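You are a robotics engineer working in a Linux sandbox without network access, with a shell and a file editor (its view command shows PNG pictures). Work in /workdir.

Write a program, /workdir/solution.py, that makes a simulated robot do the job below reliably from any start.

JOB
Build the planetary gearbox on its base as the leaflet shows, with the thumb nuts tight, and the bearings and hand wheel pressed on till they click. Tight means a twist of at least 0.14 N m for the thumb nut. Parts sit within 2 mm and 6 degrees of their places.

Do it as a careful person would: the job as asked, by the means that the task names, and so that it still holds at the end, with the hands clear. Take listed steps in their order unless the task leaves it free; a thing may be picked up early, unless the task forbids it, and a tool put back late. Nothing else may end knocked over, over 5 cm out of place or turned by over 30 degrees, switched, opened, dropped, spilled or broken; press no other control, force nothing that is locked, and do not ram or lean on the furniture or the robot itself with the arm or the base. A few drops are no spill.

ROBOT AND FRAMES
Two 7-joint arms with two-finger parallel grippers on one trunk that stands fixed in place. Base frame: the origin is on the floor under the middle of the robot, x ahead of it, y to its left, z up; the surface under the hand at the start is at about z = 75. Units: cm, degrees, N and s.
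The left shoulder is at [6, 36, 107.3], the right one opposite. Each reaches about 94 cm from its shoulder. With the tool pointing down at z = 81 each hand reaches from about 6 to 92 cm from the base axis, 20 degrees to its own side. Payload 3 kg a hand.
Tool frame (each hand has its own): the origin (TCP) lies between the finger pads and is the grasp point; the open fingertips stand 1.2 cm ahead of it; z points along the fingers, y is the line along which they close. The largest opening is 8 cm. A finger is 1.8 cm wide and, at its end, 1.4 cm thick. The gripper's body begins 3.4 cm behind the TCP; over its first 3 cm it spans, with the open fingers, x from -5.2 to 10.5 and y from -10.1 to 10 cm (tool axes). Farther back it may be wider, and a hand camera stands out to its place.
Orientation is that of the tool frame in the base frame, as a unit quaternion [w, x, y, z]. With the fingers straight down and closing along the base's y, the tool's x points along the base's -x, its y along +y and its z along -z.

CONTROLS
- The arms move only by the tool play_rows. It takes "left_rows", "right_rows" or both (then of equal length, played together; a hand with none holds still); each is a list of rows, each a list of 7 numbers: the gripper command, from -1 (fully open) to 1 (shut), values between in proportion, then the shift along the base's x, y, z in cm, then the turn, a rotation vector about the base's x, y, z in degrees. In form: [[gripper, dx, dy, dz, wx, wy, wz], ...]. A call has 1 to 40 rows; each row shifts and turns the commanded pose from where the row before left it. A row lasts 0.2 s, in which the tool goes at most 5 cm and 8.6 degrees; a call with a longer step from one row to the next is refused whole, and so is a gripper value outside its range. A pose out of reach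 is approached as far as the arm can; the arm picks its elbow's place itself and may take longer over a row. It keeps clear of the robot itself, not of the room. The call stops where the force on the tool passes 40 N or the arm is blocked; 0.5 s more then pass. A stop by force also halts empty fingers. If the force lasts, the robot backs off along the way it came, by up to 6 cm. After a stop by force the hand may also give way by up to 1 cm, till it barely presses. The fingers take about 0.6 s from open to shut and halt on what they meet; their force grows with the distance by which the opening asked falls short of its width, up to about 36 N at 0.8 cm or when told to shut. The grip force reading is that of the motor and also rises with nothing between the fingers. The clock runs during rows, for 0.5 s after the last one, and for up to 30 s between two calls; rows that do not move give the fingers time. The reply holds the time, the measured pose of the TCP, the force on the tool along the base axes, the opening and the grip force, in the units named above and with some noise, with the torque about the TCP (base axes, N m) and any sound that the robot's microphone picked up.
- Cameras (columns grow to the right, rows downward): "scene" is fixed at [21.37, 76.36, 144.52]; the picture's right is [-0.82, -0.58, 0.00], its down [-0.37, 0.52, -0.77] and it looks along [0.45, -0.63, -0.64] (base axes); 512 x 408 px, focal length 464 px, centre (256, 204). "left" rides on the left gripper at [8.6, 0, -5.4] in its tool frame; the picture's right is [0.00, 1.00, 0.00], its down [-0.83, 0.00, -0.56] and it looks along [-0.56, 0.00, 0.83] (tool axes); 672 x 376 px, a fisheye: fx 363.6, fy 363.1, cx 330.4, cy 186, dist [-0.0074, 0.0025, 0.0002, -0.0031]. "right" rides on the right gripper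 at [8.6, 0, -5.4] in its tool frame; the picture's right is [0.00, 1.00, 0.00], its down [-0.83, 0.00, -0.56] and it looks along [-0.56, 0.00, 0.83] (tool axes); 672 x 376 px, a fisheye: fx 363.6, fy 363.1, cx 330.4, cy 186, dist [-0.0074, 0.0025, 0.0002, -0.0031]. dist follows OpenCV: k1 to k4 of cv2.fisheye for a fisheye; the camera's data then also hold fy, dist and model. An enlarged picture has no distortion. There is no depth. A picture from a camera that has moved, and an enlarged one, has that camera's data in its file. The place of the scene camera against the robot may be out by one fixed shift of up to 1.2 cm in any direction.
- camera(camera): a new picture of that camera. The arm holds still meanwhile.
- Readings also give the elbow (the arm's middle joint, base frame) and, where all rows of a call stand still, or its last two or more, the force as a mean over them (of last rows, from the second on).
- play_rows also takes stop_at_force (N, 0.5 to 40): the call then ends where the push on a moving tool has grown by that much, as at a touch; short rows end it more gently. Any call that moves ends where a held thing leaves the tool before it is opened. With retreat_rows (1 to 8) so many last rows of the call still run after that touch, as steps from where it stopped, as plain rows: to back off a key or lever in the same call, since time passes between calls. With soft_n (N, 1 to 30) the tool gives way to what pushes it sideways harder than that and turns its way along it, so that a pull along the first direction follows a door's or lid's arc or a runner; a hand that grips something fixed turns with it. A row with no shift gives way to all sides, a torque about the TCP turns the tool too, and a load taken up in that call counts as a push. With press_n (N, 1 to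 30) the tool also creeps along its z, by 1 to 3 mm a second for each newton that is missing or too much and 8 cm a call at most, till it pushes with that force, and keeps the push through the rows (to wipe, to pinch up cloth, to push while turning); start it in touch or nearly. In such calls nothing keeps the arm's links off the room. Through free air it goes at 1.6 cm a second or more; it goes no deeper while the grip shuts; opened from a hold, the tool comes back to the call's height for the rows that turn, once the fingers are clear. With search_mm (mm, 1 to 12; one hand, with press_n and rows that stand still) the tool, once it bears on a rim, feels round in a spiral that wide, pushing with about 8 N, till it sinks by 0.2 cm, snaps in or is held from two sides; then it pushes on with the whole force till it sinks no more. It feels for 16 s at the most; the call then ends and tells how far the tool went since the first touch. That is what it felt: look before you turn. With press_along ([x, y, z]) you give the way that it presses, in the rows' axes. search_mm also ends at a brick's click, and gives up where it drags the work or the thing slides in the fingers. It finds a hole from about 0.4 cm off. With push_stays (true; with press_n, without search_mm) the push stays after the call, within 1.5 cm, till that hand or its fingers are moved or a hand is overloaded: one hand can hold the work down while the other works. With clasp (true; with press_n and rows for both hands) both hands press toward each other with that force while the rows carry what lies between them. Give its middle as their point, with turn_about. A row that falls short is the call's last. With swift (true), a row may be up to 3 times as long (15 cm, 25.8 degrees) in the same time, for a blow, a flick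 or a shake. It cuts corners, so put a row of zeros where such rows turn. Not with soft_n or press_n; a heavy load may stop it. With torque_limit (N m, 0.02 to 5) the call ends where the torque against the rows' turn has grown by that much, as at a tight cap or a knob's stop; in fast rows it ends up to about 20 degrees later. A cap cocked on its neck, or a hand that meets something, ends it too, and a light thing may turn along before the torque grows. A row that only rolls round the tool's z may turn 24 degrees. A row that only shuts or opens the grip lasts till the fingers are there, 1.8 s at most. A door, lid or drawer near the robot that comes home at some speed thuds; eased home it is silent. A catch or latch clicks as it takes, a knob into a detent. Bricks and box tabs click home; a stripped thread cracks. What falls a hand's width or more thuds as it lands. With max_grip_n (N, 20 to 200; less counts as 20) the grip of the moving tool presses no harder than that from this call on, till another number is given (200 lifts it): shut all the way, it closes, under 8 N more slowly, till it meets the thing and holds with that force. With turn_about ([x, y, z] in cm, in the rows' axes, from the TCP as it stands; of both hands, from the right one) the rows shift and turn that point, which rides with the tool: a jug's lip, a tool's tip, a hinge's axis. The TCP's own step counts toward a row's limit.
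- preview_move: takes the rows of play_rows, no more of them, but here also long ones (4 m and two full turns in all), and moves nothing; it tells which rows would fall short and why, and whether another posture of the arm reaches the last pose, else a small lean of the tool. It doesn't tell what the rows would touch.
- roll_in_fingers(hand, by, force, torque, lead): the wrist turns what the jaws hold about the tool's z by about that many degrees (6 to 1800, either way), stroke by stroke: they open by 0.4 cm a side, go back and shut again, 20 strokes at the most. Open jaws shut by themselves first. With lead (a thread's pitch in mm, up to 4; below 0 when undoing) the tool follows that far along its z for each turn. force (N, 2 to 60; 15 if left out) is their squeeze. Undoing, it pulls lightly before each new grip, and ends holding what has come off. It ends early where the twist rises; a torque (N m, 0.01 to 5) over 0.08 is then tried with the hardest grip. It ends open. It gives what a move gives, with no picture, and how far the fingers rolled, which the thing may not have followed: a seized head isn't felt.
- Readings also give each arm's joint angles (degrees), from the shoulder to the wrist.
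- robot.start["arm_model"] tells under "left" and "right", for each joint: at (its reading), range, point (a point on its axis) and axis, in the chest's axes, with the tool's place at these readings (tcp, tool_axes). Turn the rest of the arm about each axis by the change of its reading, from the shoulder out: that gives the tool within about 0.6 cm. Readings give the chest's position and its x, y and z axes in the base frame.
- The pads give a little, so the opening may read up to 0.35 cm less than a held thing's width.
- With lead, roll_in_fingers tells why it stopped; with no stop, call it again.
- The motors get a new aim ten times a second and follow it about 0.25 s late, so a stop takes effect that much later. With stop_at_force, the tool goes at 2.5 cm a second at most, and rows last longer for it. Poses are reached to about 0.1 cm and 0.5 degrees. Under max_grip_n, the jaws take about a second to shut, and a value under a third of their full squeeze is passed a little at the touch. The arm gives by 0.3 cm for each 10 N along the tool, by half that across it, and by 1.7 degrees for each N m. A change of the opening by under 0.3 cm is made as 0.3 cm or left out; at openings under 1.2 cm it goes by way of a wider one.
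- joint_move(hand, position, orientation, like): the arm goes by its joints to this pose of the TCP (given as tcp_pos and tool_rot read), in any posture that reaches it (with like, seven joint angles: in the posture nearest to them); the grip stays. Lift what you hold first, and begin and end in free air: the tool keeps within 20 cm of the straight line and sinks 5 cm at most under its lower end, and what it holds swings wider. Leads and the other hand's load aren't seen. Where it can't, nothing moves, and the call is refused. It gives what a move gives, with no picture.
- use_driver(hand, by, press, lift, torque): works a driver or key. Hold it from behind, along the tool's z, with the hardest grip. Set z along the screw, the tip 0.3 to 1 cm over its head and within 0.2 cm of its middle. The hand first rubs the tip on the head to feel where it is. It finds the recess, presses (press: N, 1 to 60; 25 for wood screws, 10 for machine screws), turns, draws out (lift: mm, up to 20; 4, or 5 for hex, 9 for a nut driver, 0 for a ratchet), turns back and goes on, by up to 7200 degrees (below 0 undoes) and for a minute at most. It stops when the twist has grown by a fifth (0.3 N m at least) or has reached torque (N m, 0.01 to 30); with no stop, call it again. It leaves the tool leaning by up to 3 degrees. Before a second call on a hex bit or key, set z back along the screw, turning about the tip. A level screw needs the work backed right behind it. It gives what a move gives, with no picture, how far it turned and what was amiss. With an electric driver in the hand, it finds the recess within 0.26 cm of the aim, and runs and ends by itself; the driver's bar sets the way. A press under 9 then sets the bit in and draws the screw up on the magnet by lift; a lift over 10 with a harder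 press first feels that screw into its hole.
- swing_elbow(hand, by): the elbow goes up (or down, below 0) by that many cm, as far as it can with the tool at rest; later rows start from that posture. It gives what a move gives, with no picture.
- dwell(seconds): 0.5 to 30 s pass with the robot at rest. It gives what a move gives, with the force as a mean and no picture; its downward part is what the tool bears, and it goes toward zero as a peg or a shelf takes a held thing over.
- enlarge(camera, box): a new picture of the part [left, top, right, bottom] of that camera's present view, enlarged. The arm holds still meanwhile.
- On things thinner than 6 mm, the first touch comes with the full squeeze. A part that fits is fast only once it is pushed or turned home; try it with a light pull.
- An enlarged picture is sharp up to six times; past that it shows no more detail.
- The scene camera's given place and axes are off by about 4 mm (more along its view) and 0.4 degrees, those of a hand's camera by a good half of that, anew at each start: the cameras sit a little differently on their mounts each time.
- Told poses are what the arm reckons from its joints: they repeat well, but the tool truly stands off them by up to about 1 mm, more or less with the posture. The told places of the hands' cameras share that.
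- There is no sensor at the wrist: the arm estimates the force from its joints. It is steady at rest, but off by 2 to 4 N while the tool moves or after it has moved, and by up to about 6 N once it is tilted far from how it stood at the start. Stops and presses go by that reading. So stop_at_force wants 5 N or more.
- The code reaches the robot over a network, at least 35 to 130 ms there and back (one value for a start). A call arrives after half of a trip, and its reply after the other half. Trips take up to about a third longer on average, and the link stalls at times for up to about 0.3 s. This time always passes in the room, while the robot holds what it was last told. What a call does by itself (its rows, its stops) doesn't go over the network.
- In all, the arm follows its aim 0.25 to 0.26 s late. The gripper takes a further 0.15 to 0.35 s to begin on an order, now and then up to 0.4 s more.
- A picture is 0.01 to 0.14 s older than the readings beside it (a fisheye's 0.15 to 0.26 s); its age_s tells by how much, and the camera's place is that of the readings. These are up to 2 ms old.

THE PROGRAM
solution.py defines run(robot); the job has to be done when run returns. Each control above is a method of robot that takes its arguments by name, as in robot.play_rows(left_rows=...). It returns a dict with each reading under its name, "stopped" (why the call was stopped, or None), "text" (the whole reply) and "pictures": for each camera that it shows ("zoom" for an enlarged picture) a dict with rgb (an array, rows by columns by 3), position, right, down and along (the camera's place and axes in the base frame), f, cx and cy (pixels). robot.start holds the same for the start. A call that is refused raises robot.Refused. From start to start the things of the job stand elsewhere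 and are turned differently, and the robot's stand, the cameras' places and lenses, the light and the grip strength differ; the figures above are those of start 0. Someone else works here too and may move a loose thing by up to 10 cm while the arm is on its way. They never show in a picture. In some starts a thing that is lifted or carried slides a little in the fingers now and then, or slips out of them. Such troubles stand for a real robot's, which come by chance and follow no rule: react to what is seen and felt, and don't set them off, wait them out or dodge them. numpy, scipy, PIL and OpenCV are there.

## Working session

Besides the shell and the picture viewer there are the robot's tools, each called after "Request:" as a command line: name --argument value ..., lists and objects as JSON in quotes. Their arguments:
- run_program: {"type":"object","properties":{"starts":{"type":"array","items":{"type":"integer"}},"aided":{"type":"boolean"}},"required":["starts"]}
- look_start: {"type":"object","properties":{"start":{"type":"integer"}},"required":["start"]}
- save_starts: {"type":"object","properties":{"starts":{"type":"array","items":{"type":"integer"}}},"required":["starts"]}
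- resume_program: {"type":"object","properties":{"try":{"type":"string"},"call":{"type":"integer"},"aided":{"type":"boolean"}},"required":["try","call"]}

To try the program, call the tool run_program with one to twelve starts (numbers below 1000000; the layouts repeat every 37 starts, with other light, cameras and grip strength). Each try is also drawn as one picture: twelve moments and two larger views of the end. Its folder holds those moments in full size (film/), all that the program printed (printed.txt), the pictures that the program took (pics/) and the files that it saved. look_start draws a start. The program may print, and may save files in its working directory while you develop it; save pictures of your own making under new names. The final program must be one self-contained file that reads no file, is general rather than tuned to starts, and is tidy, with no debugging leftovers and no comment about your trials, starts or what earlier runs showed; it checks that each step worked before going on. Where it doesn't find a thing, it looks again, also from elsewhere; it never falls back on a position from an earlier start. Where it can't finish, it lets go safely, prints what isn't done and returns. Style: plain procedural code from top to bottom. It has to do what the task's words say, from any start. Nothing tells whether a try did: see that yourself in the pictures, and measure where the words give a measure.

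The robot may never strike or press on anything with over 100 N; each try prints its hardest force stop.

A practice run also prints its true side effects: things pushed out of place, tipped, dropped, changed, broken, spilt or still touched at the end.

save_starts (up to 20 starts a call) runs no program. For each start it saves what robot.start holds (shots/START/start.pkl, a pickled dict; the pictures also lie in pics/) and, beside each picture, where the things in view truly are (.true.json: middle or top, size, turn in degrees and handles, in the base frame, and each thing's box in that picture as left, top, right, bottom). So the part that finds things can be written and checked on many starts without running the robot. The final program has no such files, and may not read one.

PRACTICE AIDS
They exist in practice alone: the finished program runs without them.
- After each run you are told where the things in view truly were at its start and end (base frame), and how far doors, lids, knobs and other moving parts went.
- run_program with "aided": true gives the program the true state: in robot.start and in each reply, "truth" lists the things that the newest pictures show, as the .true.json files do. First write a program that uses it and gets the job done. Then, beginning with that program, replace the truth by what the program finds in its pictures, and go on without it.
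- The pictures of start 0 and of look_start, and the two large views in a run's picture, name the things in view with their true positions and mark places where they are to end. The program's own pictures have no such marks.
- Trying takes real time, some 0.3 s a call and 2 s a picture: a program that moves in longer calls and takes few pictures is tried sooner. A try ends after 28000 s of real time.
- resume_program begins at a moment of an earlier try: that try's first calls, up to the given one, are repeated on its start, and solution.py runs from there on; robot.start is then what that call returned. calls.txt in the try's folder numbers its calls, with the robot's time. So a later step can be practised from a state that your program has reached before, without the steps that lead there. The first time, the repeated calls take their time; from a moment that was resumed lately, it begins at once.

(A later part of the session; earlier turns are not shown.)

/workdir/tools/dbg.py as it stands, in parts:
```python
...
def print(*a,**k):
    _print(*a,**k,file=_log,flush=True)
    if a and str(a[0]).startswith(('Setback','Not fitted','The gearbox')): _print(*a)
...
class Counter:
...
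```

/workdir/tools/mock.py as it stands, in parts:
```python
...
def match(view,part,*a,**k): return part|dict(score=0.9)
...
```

Request:
resume_program --try "029_start77" --call 696

```text
start 77: the program ran to its end; ended at 2373 s after 818 calls; force stops 0; side effects: none; picture: runs/030_start77/film.png
truly, at the start (base frame, cm): gearbox base middle [72.3, 11.5, 79.4], turned 171.0 degrees; output carrier middle [69.9, 26.3, 76.9], turned -93.0 degrees; upper carrier middle [69.6, -5.2, 76.4], turned 148.0 degrees; planet gear middle [60.4, 32.8, 76.0], turned -93.0 degrees; planet gear middle [60.2, 28.3, 76.0], turned -76.0 degrees; planet gear middle [59.9, 23.8, 76.0], turned -59.0 degrees; ring gear middle [70.3, 36.8, 76.0], turned -93.0 degrees; planet gear middle [61.0, -3.0, 76.0], turned -90.0 degrees; planet gear middle [61.0, -7.5, 76.0], turned -73.0 degrees; planet gear middle [62.9, -15.7, 76.0], turned -96.0 degrees; ring gear middle [70.7, -16.5, 76.0], turned -90.0 degrees; sun gear middle [60.7, 37.3, 76.5], turned -93.0 degrees; input gear middle [61.5, -19.2, 77.5], turned 83.0 degrees; spacer ring middle [70.9, 47.3, 76.0], turned -93.0 degrees; gearbox cover middle [72.7, -27.6, 75.9], turned -89.0 degrees; large bearing middle [60.9, 41.8, 75.8], turned -93.0 degrees
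truly, at the end (base frame, cm): gearbox base middle [72.5, 11.4, 79.4], turned 169.0 degrees; output carrier middle [72.5, 11.4, 78.0], turned 170.0 degrees; upper carrier middle [72.5, 11.4, 80.6], turned 174.0 degrees; planet gear middle [72.2, 9.8, 78.9], turned 177.0 degrees; planet gear middle [74.0, 11.9, 78.9], turned -22.0 degrees; planet gear middle [71.3, 12.4, 78.9], turned -19.0 degrees; ring gear middle [72.4, 10.7, 79.0], turned 169.0 degrees; planet gear middle [72.3, 9.8, 81.2], turned -110.0 degrees; planet gear middle [74.0, 12.1, 81.2], turned 9.0 degrees; planet gear middle [71.2, 12.4, 81.2], turned 7.0 degrees; ring gear middle [73.1, 11.6, 81.3], turned -71.0 degrees; sun gear middle [72.5, 11.4, 79.4], turned 177.0 degrees; input gear middle [72.5, 11.4, 82.7], turned 38.0 degrees; spacer ring middle [73.1, 11.6, 80.1], turned -71.0 degrees; gearbox cover middle [72.0, 11.8, 82.4], turned 48.0 degrees; large bearing middle [72.5, 11.4, 76.9], turned -174.0 degrees
Setback: the ring gear does not sit at its place
Setback: the ring gear did not go in
Setback: the ring gear did not go in
The gearbox is built.
```

```bash
cd /workdir; head -120 runs/030_start77/log.txt | cut -c1-220
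```

```text
=== call 696 STEP 12 ring gear t 1146.0 real 741 cpu 1
  base base [72.34 11.51 74.88] yaw -98.8 tilt [0. 0.] s 0.71 [-0.01  0.02 -0.05] dbg_0700 
      pla r 1.486 a 24.1 h 5.636 yaw -16.3 t 0.0 s 0.84 | pla r 1.666 a 148.4 h 5.625 yaw -5.2 t 0.0 s 0.82 | pla r 1.565 a -90.5 h 5.610 yaw -18.4 t 0.0 s 0.81
  SEAT ring gear r 0.090 a 16.7 h 5.845 yaw -3.2 tilt 0.3 s 0.18 high 0.18
  base base [72.38 11.5  75.01] yaw -98.9 tilt [-0.  0.] s 0.73 [ 0.04 -0.01  0.13] dbg_0703 
      pla r 1.468 a 20.2 h 5.638 yaw -18.0 t 0.0 s 0.79 | pla r 1.590 a 151.3 h 5.628 yaw -6.4 t 0.0 s 0.70 | pla r 1.565 a -90.5 h 5.610 yaw -18.4 t 0.0 s 0.81
  SEAT ring gear r 0.011 a 53.9 h 6.291 yaw 0.3 tilt 0.3 s 0.18 high 0.62
  base base [72.33 11.49 74.96] yaw -98.9 tilt [0. 0.] s 0.68 [-0.05 -0.01 -0.05] dbg_0706 
      pla r 1.423 a 22.4 h 5.642 yaw -16.2 t 0.0 s 0.75 | pla r 1.654 a 151.0 h 5.630 yaw -4.6 t 0.0 s 0.84 | pla r 1.565 a -90.5 h 5.610 yaw -18.4 t 0.0 s 0.81
  SEAT ring gear r 0.041 a 49.5 h 5.928 yaw 0.6 tilt 0.6 s 0.19 high 0.26
Setback: the ring gear does not sit at its place
=== call 707 BACKOFF t 1175.9 real 823 cpu 60
=== call 709 STEP 12 ring gear t 1215.0 real 839 cpu 60
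pick left ring gear [72.39 11.58 81.19] yaw 41.0 tilt [10.5 -4.8] s 0.91 -> [68.8 62.  75. ] turn=0 offset=-0.6 height=0.12 lean=0 cost=0.09 take_yaw=-78.96 put_yaw=20.0 rooms=[-0.05, 0.76]
  located ring gear [72.41 11.56 81.21] yaw 41.2 tilt [10.3 -4.6] s 0.86 [ 0.02 -0.02  0.01] 0 dbg_0712
  located ring gear [72.38 11.56 81.18] yaw 41.1 tilt [10.4 -4.6] s 0.88 [-0.03  0.   -0.03] -0 dbg_0717
  held ring gear [72.36 11.54 84.15] yaw 41.5 tilt [10.1 -5.1] s 0.83 moved [-0.01 -0.03  0.02] [-0.4  0.6 -0.4] w 5.89 dbg_0723 
  grip turn=-119.74 offset=-0.62 height=-0.39 lean=0 cost=0.09 take_yaw=-78.79 put_yaw=20.0 rooms=[-0.05, 0.76]
  held ring gear [68.87 61.94 77.05] yaw 139.9 tilt [-3.3  8.4] s 0.85 moved [-0.09 -0.1  -0.02] [ 0.2 -0.1  0.1] w 5.89 dbg_0728 
    [730] >> stopped in row 5 (left hand): the force on the tool changed by as much as was asked; the commanded pose now lies on the row's line | 
    [730] play: p [69.33 62.31 76.22] err [ 0.12 -0.    0.42] F [-1.4, -2.0, -1.2] M [0.17, -0.14, -0.09] w 5.89 t 1249.2
  set down ring gear [68.78 61.96 75.  ] yaw 139.9 tilt [0. 0.] s 0.00
pick left ring gear [68.78 61.96 75.  ] yaw 139.9 tilt [0. 0.] s 0.00 -> [72.3 11.5 80.6] turn=0 offset=-0.3 height=0.12 lean=0 cost=0.02 take_yaw=19.9 put_yaw=21.11 rooms=[0.46, 0.44]
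  located ring gear [68.67 62.1  75.  ] yaw 140.0 tilt [-0. -0.] s 0.92 [-0.11  0.13 -0.  ] 0 dbg_0738
  located ring gear [68.68 62.1  75.  ] yaw 140.0 tilt [-0. -0.] s 0.93 [0.01 0.   0.  ] 0 dbg_0743
  held ring gear [68.66 62.13 78.03] yaw 140.0 tilt [-0.1  0.1] s 0.84 moved [ 0.   -0.03  0.02] [ 0.1 -0.   0. ] w 5.85 dbg_0749 
  grip turn=-119.95 offset=-0.3 height=0.11 lean=0 cost=0.02 take_yaw=20.03 put_yaw=21.11 rooms=[0.46, 0.44]
  base base [72.32 11.49 74.95] yaw -98.8 tilt [0. 0.] s 0.73 [-0.01  0.01 -0.01] dbg_0753 
      upp r 0.087 a 177.6 h 4.625 yaw 27.9 t 0.0 s 0.69 | pla r 1.527 a 22.7 h 5.641 yaw 15.7 t 0.0 s 0.79 | pla r 1.654 a 151.0 h 5.630 yaw -4.6 t 0.0 s 0.84 | pla r 1.663 a -97.4 h 5.612 yaw 14.6 t 0.0 s 0.84
  held ring gear [72.29 11.43 85.04] yaw 141.3 tilt [ 0.1 -0.3] s 0.86 moved [ 0.01 -0.01  0.02] [-0.1  0.   0.1] w 5.85 dbg_0754 
  base base [72.34 11.48 74.95] yaw -98.8 tilt [0. 0.] s 0.73 [ 0.02 -0.02  0.  ] dbg_0758 
  held ring gear [72.33 11.46 84.5 ] yaw 141.3 tilt [ 0.1 -0.4] s 0.87 moved [-0.01 -0.02 -0.04] [-0.1 -0.  -0. ] w 5.85 dbg_0759 
  approach [0.043 0.029 3.456] F [ 0.3 -1.9 -1.2]
    [769] >> stopped in row 20 (left hand): the force on the tool changed by as much as was asked; the commanded pose now lies on the row's lin | 
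    [769] play: p [72.65 11.64 83.05] err [0.04 0.   1.15] F [-2.2, -0.5, -0.1] M [0.15, -0.39, -0.08] w 5.85 t 1299.5
  held ring gear [72.34 11.47 81.77] yaw 141.2 tilt [ 0.3 -0.4] s 0.87 moved [ 0.05  0.   -0.01] [ 0.1  0.3 -0. ] w 5.85 dbg_0771 
    [773] wiggled: p [72.63 11.62 83.02] err [-0.02 -0.03  0.27] F [-1.0, 0.1, 4.5] M [0.14, -0.1, -0.06] w 5.85 t 1307.5
    [774] >> stopped in row 10 (left hand): the force on the tool changed by as much as was asked; the commanded pose now lies on the row's lin | 
    [774] play: p [72.63 11.61 83.04] err [-0.02 -0.04  1.15] F [-0.5, -0.5, 1.2] M [0.22, -0.13, -0.08] w 5.85 t 1310.0
  held ring gear [72.34 11.43 81.74] yaw 141.4 tilt [0.3 0. ] s 0.87 moved [-0.02 -0.01  0.01] [-0.1  0.  -0. ] w 5.85 dbg_0776 
    [778] wiggled: p [72.65 11.61 83.01] err [ 0.02 -0.04  0.27] F [-4.7, -1.6, 6.3] M [0.38, -0.29, -0.04] w 5.85 t 1318.0
    [779] >> stopped in row 10 (left hand): the force on the tool changed by as much as was asked; the commanded pose now lies on the row's lin | 
    [779] play: p [72.66 11.64 83.04] err [ 0.03 -0.01  1.13] F [-1.5, -1.9, 0.3] M [0.32, -0.36, -0.11] w 5.85 t 1320.5
  held ring gear [72.4  11.48 81.74] yaw 141.2 tilt [ 0.3 -0.4] s 0.87 moved [-0.02  0.01 -0.01] [ 0.1 -0.2  0.1] w 5.85 dbg_0781 
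    [783] wiggled: p [72.66 11.63 83.01] err [ 0.05 -0.01  0.28] F [-2.6, -1.1, 5.4] M [0.32, -0.06, 0.01] w 5.85 t 1328.4
    [784] >> stopped in row 11 (left hand): the force on the tool changed by as much as was asked; the commanded pose now lies on the row's lin | 
    [784] play: p [72.65 11.62 83.03] err [ 0.04 -0.02  1.13] F [-2.1, -0.7, 0.7] M [0.28, -0.13, 0.0] w 5.85 t 1331.3
  held ring gear [72.34 11.47 81.72] yaw 141.2 tilt [0.2 0.1] s 0.86 moved [ 0.03 -0.    0.01] [ 0. -0. -0.] w 5.85 dbg_0786 
Setback: the ring gear did not go in
=== call 786 BACKOFF t 1332.4 real 1085 cpu 71
=== call 789 STEP 12 ring gear t 1337.1 real 1096 cpu 71
  base base [72.33 11.51 74.96] yaw -98.8 tilt [-0.  0.] s 0.72 [-0.01  0.03  0.01] dbg_0792 
      upp r 0.121 a -170.7 h 4.625 yaw 21.7 t 0.0 s 0.76 | pla r 1.490 a 23.1 h 5.640 yaw 12.5 t 0.0 s 0.87 | pla r 1.654 a 151.0 h 5.630 yaw -4.6 t 0.0 s 0.84 | pla r 1.695 a -97.7 h 5.613 yaw 14.5 t 0.0 s 0.83
  held ring gear [72.3  11.51 84.93] yaw 141.2 tilt [ 0.3 -0.4] s 0.88 moved [-0.04  0.03 -0.  ] [-0. -0.  0.] w 5.85 dbg_0793 
  base base [72.3  11.48 74.96] yaw -98.8 tilt [-0.  0.] s 0.70 [-0.04 -0.03 -0.  ] dbg_0797 
  held ring gear [72.28 11.48 84.48] yaw 141.2 tilt [ 0.3 -0.4] s 0.87 moved [0.06 0.   0.  ] [ 0. -0.  0.] w 5.85 dbg_0798 
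  approach [0.027 0.01  3.407] F [ 1.3 -2.4 -0.8]
    [802] >> stopped in row 22 (left hand): the force on the tool changed by as much as was asked; the commanded pose now lies on the row's lin | 
    [802] play: p [72.66 11.61 83.05] err [ 0.04 -0.02  1.14] F [-0.9, -1.0, -0.4] M [0.34, -0.13, -0.1] w 5.85 t 1353.9
  held ring gear [72.36 11.47 81.75] yaw 141.2 tilt [0.7 0.2] s 0.87 moved [-0.03  0.01  0.01] [-0.   0.7 -0. ] w 5.85 dbg_0804 
    [806] wiggled: p [72.63 11.6  83.01] err [ 0.03 -0.02  0.26] F [-1.9, -1.7, 5.7] M [0.34, -0.22, -0.14] w 5.85 t 1361.9
    [807] >> stopped in row 11 (left hand): the force on the tool changed by as much as was asked; the commanded pose now lies on the row's lin | 
    [807] play: p [72.66 11.61 83.04] err [ 0.06 -0.01  1.12] F [-1.0, -1.5, 2.2] M [0.22, -0.18, -0.17] w 5.85 t 1364.6
  held ring gear [72.3  11.45 81.74] yaw 141.2 tilt [ 0.7 -0. ] s 0.84 moved [ 0.01 -0.01 -0.02] [-0.  0. -0.] w 5.85 dbg_0809 
    [811] wiggled: p [72.61 11.62 82.99] err [ 0.01 -0.01  0.27] F [-0.6, -2.1, 7.0] M [0.41, -0.13, -0.08] w 5.85 t 1372.7
  held ring gear [72.36 11.47 81.66] yaw 141.3 tilt [ 0.4 -0.1] s 0.85 moved [-0.01  0.01  0.02] [ 0.  -0.1 -0. ] w 5.85 dbg_0813 
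    [815] wiggled: p [72.63 11.66 82.94] err [0.03 0.04 0.28] F [-0.9, -1.3, 4.7] M [0.23, 0.09, -0.02] w 5.85 t 1383.2
  held ring gear [72.33 11.49 81.6 ] yaw 141.2 tilt [ 0.7 -0.3] s 0.85 moved [ 0.02 -0.   -0.  ] [ 0.  -0.   0.1] w 5.85 dbg_0817 
Setback: the ring gear did not go in
=== call 817 BACKOFF t 1385.8 real 1262 cpu 76
=== call 820 STEP 12 ring gear t 1390.5 real 1280 cpu 76
  base base [72.29 11.5  74.95] yaw -99.0 tilt [-0.  0.] s 0.74 [-0.    0.02 -0.01] dbg_0823 
      upp r 0.121 a -170.7 h 4.625 yaw 29.6 t 0.0 s 0.76 | pla r 1.490 a 23.1 h 5.640 yaw 12.5 t 0.0 s 0.87 | pla r 1.654 a 151.0 h 5.630 yaw -4.6 t 0.0 s 0.84 | pla r 1.607 a -90.4 h 5.618 yaw 15.1 t 0.0 s 0.88
  held ring gear [72.24 11.52 84.06] yaw 141.0 tilt [ 0.7 -0.1] s 0.88 moved [-0.04 -0.01  0.03] [ 0. -0.  0.] w 5.85 dbg_0824 
  base base [72.31 11.49 74.95] yaw -98.8 tilt [-0.  0.] s 0.73 [ 0.01 -0.01  0.  ] dbg_0828 
  held ring gear [72.25 11.52 84.49] yaw 141.0 tilt [ 0.7 -0.1] s 0.88 moved [ 0.02  0.01 -0.06] [ 0. -0. -0.] w 5.85 dbg_0829 
  approach [-0.005  0.012  3.459] F [-1.1 -2.9 -0.1]
    [839] >> stopped in row 21 (left hand): the force on the tool changed by as much as was asked; the commanded pose now lies on the row's lin | 
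    [839] play: p [72.61 11.62 82.88] err [ 0.   -0.01  1.  ] F [-1.7, 0.4, 0.0] M [0.02, -0.15, -0.13] w 5.85 t 1415.5
  held ring gear [72.31 11.48 81.61] yaw 141.5 tilt [0.6 0.3] s 0.86 moved [-0.01  0.01  0.01] [ 0.  -0.  -0.1] w 5.85 dbg_0841 
    [843] wiggled: p [72.63 11.61 82.86] err [ 0.03 -0.01  0.27] F [-3.8, 1.6, 5.8] M [-0.17, -0.24, -0.11] w 5.85 t 1423.2
  held ring gear [72.34 11.46 81.54] yaw 140.9 tilt [-0.1  1.3] s 0.84 moved [ 0.02 -0.05 -0.04] [1.1 0.  0.2] w 5.85 dbg_0845 
    [847] wiggled: p [72.58 11.67 82.38] err [-0.03 -0.01 -0.1 ] F [0.1, 2.0, -1.6] M [0.06, -0.08, -0.11] w 5.85 t 1432.7
  inserted [ 0.004 -0.01   0.078] F [-1.6  1.9  3.1]
  base base [72.3  11.53 74.93] yaw -98.9 tilt [-0.  0.] s 0.61 [-0.01  0.04 -0.03] dbg_0854 
      pla r 1.532 a 22.4 h 5.642 yaw -1.1 t 0.0 s 0.91 | pla r 1.641 a 145.1 h 5.636 yaw -12.3 t 0.0 s 0.77 | pla r 1.632 a -99.1 h 5.620 yaw -2.4 t 0.0 s 0.72
  SEAT ring gear r 0.042 a 59.3 h 5.734 yaw -0.2 tilt 0.3 s 0.88 high 0.06
=== call 854 STEP 13 input gear t 1441.0 real 1476 cpu 91
pick left input gear [ 61.48 -19.14  75.4 ] yaw 4.7 tilt [-0.  0.] s 0.69 -> [72.3 11.5 80.6] turn=0 offset=-0.0 height=2.4 lean=0 cost=0.0 take_yaw=-35.33 put_yaw=-11.74 rooms=[9.0, 0.87]
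  located input gear [ 61.37 -19.49  75.4 ] yaw 3.8 tilt [-0.  0.] s 0.97 [-0.11 -0.35 -0.  ] -1 dbg_0858
  located input gear [ 61.34 -19.45  75.39] yaw 3.7 tilt [-0.  0.] s 0.92 [-0.03  0.04 -0.  ] -0 dbg_0863
  held input gear [ 61.42 -19.42  78.39] yaw 3.7 tilt [ 0.1 -0.1] s 0.84 moved [-0.05  0.04  0.01] [-0.   0.2  0. ] w 0.86 dbg_0869 
  grip turn=-40.28 offset=0.11 height=2.38 lean=0 cost=0.0 take_yaw=-36.22 put_yaw=-11.74 rooms=[9.0, 0.87]
  base base [72.3  11.53 74.9 ] yaw -98.9 tilt [-0.  0.] s 0.80 [ 0.01  0.   -0.02] dbg_0873 
      pla r 1.541 a 22.6 h 5.648 yaw -1.4 t 0.0 s 0.97 | pla r 1.646 a 144.6 h 5.638 yaw -11.9 t 0.0 s 0.88 | pla r 1.634 a -98.3 h 5.623 yaw -2.4 t 0.0 s 0.76
  held input gear [72.26 11.49 85.  ] yaw 36.3 tilt [ 0. -0.] s 0.87 moved [ 0.04 -0.06 -0.01] [-0.3  0.2  0.1] w 0.86 dbg_0874 
  base base [72.29 11.54 74.91] yaw -98.9 tilt [-0.  0.] s 0.78 [-0.01  0.01  0.01] dbg_0878 
  held input gear [72.3  11.51 82.39] yaw 30.7 tilt [-0.4  0. ] s 0.89 moved [ 0.01  0.03 -0.02] [ 0.1 -0.3  0.1] w 0.86 dbg_0879 
  approach [-0.029  0.022  1.454] F [-1.1 -1.4 -0.2]
  inserted [0.01  0.024 0.044] F [-1.5 -2.2  1.3]
  base base [72.28 11.54 74.92] yaw -98.9 tilt [-0.  0.] s 0.73 [-0.01 -0.01  0.01] dbg_0895 
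      pla r 1.601 a 21.4 h 5.649 yaw 1.5 t 0.0 s 0.72 | pla r 1.646 a 144.6 h 5.638 yaw -11.9 t 0.0 s 0.88 | pla r 1.591 a -101.8 h 5.627 yaw 0.1 t 0.0 s 0.76 | inp r 0.033 a 162.2 h 5.687 yaw 0.3 t 0.4 s 0.93
  SEAT input gear r 0.022 a 174.8 h 5.681 yaw 0.1 tilt 0.3 s 0.92 high 0.08
=== call 895 STEP 14 cover t 1501.0 real 1573 cpu 98
pick right cover [ 72.01 -27.52  75.4 ] yaw 0.7 tilt [0. 0.] s 0.93 -> [72.3 11.5 81.8] turn=60 offset=0.53 height=0.18 lean=7 cost=0.2 take_yaw=-59.29 put_yaw=81.08 rooms=[0.42, 0.32]
  located cover [ 72.01 -27.7   75.41] yaw 1.4 tilt [-0.  0.] s 0.92 [-0.01 -0.18  0.01] 1 dbg_0901
  located cover [ 72.03 -27.76  75.41] yaw 1.4 tilt [-0. -0.] s 0.89 [ 0.02 -0.06  0.01] -0 dbg_0906
  held cover [ 72.07 -27.79  78.45] yaw 1.5 tilt [ 0.1 -0.1] s 0.82 moved [ 0.01  0.   -0.03] [ 0.   0.2 -0.1] w 5.89 dbg_0912 
  grip turn=-60.13 offset=0.53 height=0.17 lean=7 cost=0.2 take_yaw=-58.61 put_yaw=81.08 rooms=[0.52, 0.32]
  base base [72.29 11.68 75.01] yaw -98.4 tilt [-0.  0.] s 0.69 [0.01 0.14 0.09] dbg_0916 
      pla r 1.601 a 20.8 h 5.649 yaw 1.5 t 0.0 s 0.78 | pla r 1.646 a 144.6 h 5.638 yaw -11.9 t 0.0 s 0.88 | pla r 1.591 a -101.8 h 5.627 yaw 0.1 t 0.0 s 0.76 | inp r 0.073 a 152.0 h 5.602 yaw 0.6 t 0.0 s 0.83
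  held cover [72.65 11.48 86.37] yaw 106.1 tilt [0.1 0.6] s 0.76 moved [-0.09  0.04  0.  ] [ 0.1  0.  -0.1] w 5.89 dbg_0917 
  base base [72.25 11.67 75.02] yaw -98.6 tilt [-0.  0.] s 0.83 [-0.04 -0.01  0.01] dbg_0921 
  held cover [72.24 11.68 85.34] yaw 141.5 tilt [-0.1  0.3] s 0.72 moved [ 0.01 -0.    0.01] [0.1 0.  0.3] w 5.89 dbg_0922 
  approach [-1.000e-03 -9.000e-03  3.136e+00] F [-2.1  0.4 -0.3]
  inserted [0.012 0.027 0.014] F [-0.9  2.2  1.6]
  base base [72.26 11.67 75.06] yaw -98.5 tilt [-0.  0.] s 0.73 [0.01 0.01 0.04] dbg_0932 
      pla r 1.646 a 144.6 h 5.638 yaw -11.9 t 0.0 s 0.88 | pla r 1.591 a -101.8 h 5.627 yaw 0.1 t 0.0 s 0.76 | inp r 0.110 a -157.5 h 5.606 yaw -2.4 t 0.0 s 0.99
  SEAT cover r 0.033 a -90.4 h 6.876 yaw -0.0 tilt 0.4 s 0.85 high 0.02
=== call 932 STEP 15 bearing t 1560.3 real 1657 cpu 109
```

View /workdir/runs/030_start77/film.png

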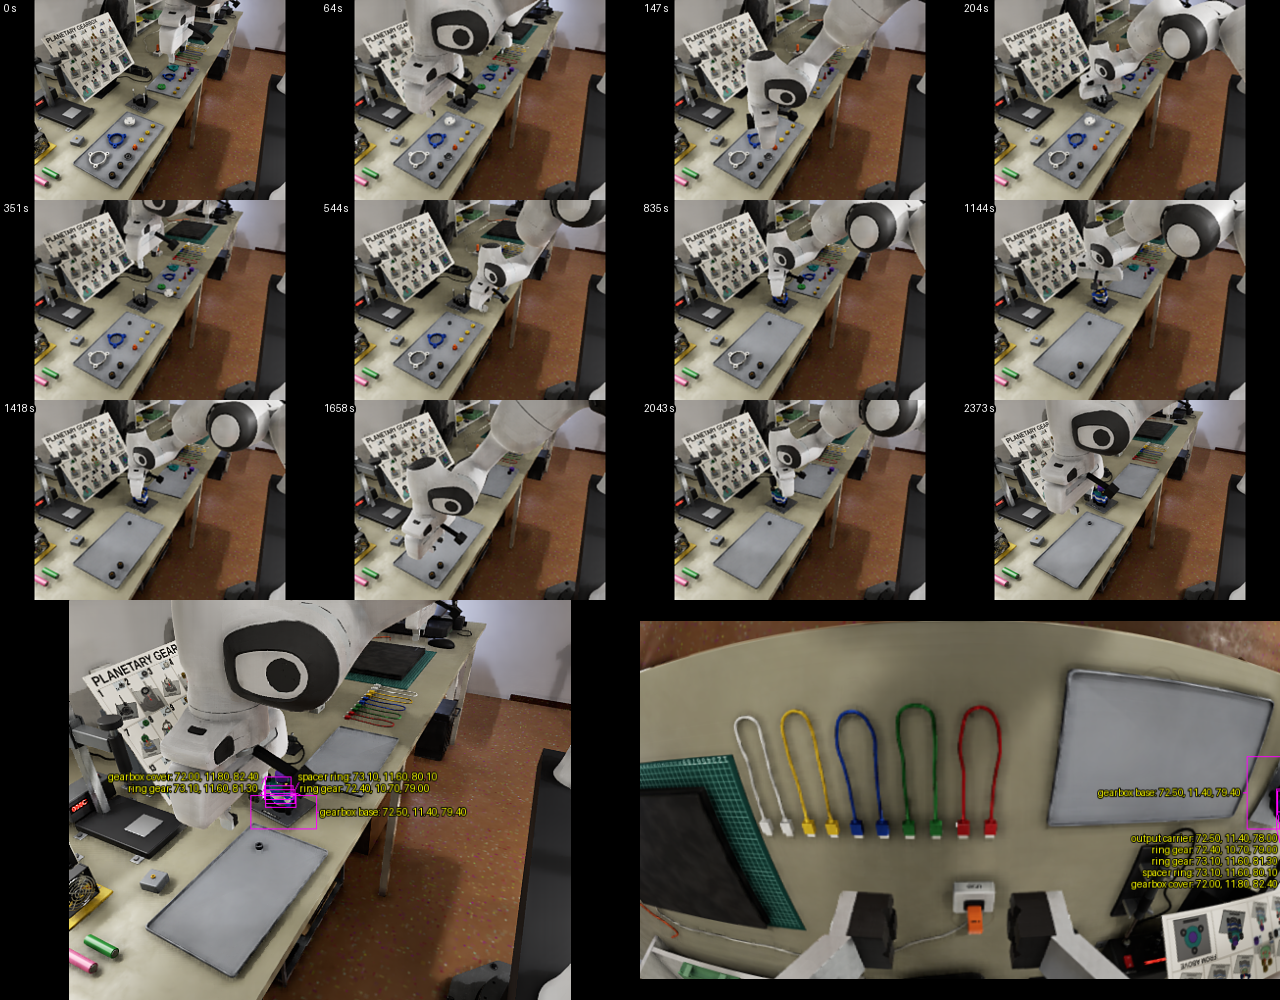

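```bash
cd /workdir && python3 - <<'EOF'
import re,glob,collections,numpy as np
D=collections.defaultdict(list)
for f in sorted(glob.glob('runs/02[6-9]_*/log.txt')+glob.glob('runs/030*/log.txt')):
    L=open(f).read().split('\n')
    for i,l in enumerate(L):
        m=re.match(r'\s+SEAT (.*?) r .* s ([\d.]+) high (\S+)',l)
        if m and L[i+1].startswith('=== call') and 'BACKOFF' not in L[i+1]:
            D[m[1]].append((float(m[2]),float(m[3]),f.split('/')[1]))
for k,v in D.items():
    v.sort(); print(k,len(v),[(s,h,r[:3]+r[9:]) for s,h,r in v[:5]],'med',v[len(v)//2][0])
EOF
grep -h Setback runs/02[68]_*/log.txt | sed -E 's/[0-9.\[\]-]+//g' | sort | uniq -c | sort -rn | head -30
```

```text
bearing 55 [(0.79, 0.07, '0269'), (0.88, 0.01, '02619'), (0.89, 0.01, '02848'), (0.9, -0.0, '02618'), (0.9, 0.01, '02838')] med 0.99
output carrier 30 [(0.83, 0.01, '02616'), (0.84, 0.04, '02987'), (0.85, 0.01, '02843'), (0.87, -0.03, '02610'), (0.87, 0.0, '02617')] med 0.9
planet 167 [(0.78, 0.01, '02844'), (0.79, 0.01, '02615'), (0.82, -0.14, '02856'), (0.82, -0.02, '02838'), (0.82, -0.01, '0260')] med 0.91
ring gear 54 [(0.81, -0.0, '02616'), (0.82, 0.02, '02610'), (0.82, 0.03, '02616'), (0.82, 0.04, '02843'), (0.83, 0.01, '02848')] med 0.88
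sun gear 30 [(0.7, -0.07, '02980'), (0.73, -0.05, '02848'), (0.74, -0.02, '02619'), (0.78, -0.08, '02849'), (0.78, 0.03, '0264')] med 0.83
upper carrier 28 [(0.56, -0.02, '02856'), (0.58, 0.06, '02993'), (0.71, 0.02, '02845'), (0.72, 0.05, '02839'), (0.73, 0.03, '02614')] med 0.81
spacer ring 28 [(0.64, 0.01, '02987'), (0.65, 0.01, '02616'), (0.65, 0.01, '02618'), (0.66, 0.02, '02993'), (0.66, 0.05, '0260')] med 0.69
input gear 24 [(0.81, 0.14, '02845'), (0.82, 0.06, '02843'), (0.84, 0.0, '0266'), (0.85, 0.03, '02617'), (0.85, 0.04, '02987')] med 0.88
cover 24 [(0.8, -0.02, '0260'), (0.81, -0.0, '02987'), (0.82, 0.02, '02843'), (0.83, 0.02, '02613'), (0.83, 0.03, '02614')] med 0.87
thumb nut 69 [(0.75, -0.07, '0260'), (0.75, -0.04, '02844'), (0.75, -0.01, '02614'), (0.76, 0.01, '02615'), (0.77, -0.07, '0260')] med 0.81
     16 Setback: the upper carrier is not where it was
     10 Setback: the planet did not go in
      4 Setback: the ring gear did not go in
      3 Setback: the upper carrier slipped out of the fingers
      3 Setback: the upper carrier does not sit at its place
      2 Setback: there is no room for the fingers on the gearbox
      2 Setback: the upper carrier does not show clearly in the fingers
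      2 Setback: the sun gear is not where it was
      2 Setback: the planet is not where it was
      2 Setback: the cover slipped out of the fingers
      2 Setback: the cover is not where it was
      2 Setback: the cover does not sit at its place
      1 Setback: the upper carrier did not go in
      1 Setback: the spacer ring is not where it was
      1 Setback: the ring gear is not where it was
      1 Setback: the bearing slipped out of the fingers
      1 Setback: the bearing is not where it was
      1 Setback: the bearing does not sit at its place
      1 Setback: the base is not where it was
```

```bash
cd /workdir && rm -rf tmp/src_030 && cp -r src tmp/src_030 && grep -n "fit(\[" src/*.py | grep -v "best_fit" | cut -c1-170; grep -n "fit(views\|outward\"\]\|\"tag\"\]" src/*.py; cat tools/ed.py; awk 'length>130' src/*.py | wc -l; awk '{ if (length>m) m=length } END {print m}' src/*.py; python3 - <<'EOF'
import ast,glob,collections
src=''.join(open(f).read() for f in sorted(glob.glob('/workdir/src/[a-z]_*.py')))
t=ast.parse(src)
top={}
for n in t.body:
    if isinstance(n,(ast.FunctionDef,ast.ClassDef)): top[n.name]=n.lineno
    elif isinstance(n,ast.Assign):
        for x in ast.walk(n.targets[0]):
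            if isinstance(x,ast.Name): top[x.id]=n.lineno
use=collections.Counter(x.id for x in ast.walk(t) if isinstance(x,ast.Name) and isinstance(x.ctx,ast.Load))
print('unused',[k for k in top if not use[k]])
for n in t.body:
    if isinstance(n,ast.FunctionDef):
        st={x.id for x in ast.walk(n) if isinstance(x,ast.Name) and isinstance(x.ctx,ast.Store)}|{a.arg for x in ast.walk(n) if isinstance(x,ast.arguments) for a in x.args}
        ld={x.id for x in ast.walk(n) if isinstance(x,ast.Name) and isinstance(x.ctx,ast.Load)}
        if st-ld-{'_'}: print(n.name,'unused locals',st-ld-{'_'})
        if st&set(top): print(n.name,'shadows',st&set(top))
        late=[k for k in ld-st if k in top and top[k]>n.lineno]
        if late: print(n.name,'uses later',late)
EOF
```

```text
src/b_vision.py:193:                trial = fit([view], moved(part, np.array([*shift, 0, 0, angle])), others, **freedom)
src/b_vision.py:228:    return fit([view], best, others, reach=0.1)
src/b_vision.py:238:    return likeliest_turn(view, fit([view], found, others), others)
src/b_vision.py:250:        trials.append(fit([view], found, others, rise=0.5, tilt=8, reach=0.3))
src/b_vision.py:251:    return fit([view], match(view, max(trials, key=score_of), others, 0.1), others, rise=0.3, tilt=4)
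src/f_survey.py:48:    return max((fit([view], base, carried_along(job, base) + view["carried"], rise=0.1, reach=0.4) for base in trials[-4:]), key=score_of)
src/f_survey.py:131:    seen = [fit([view], search(view, part, others, 0.8), others) for view in views]
src/f_survey.py:133:    if min(fit([remounted(view, mount)], pose, others, slide=0.02)["score"] for view in views) < 0.35:
src/h_build.py:57:    base = fit([view], job.base, job.stack + view["carried"], rise=0.1, reach=0.3)
src/h_build.py:88:            seen = fit([view], part, others, slide=0.1, rise=0.02)
src/b_vision.py:164:def fit(views, part, others=(), slide=1.0, rise=0.01, tilt=0.01, reach=0.15):
def sub(f,a,b):
    f='/workdir/src/'+f if '/' not in f else f
    s=open(f).read(); assert s.count(a)==1,(f,a,s.count(a)); open(f,'w').write(s.replace(a,b))
8
140
unused ['run']
visible_edges shadows {'rest'}
match_askew uses later ['radius_of', 'height_of', 'middle_of']
rest uses later ['GRIPS']
spin uses later ['set_jaws']
take_stock uses later ['STEPS']
put_away uses later ['hands_for']
inspect shadows {'sightings'}
```

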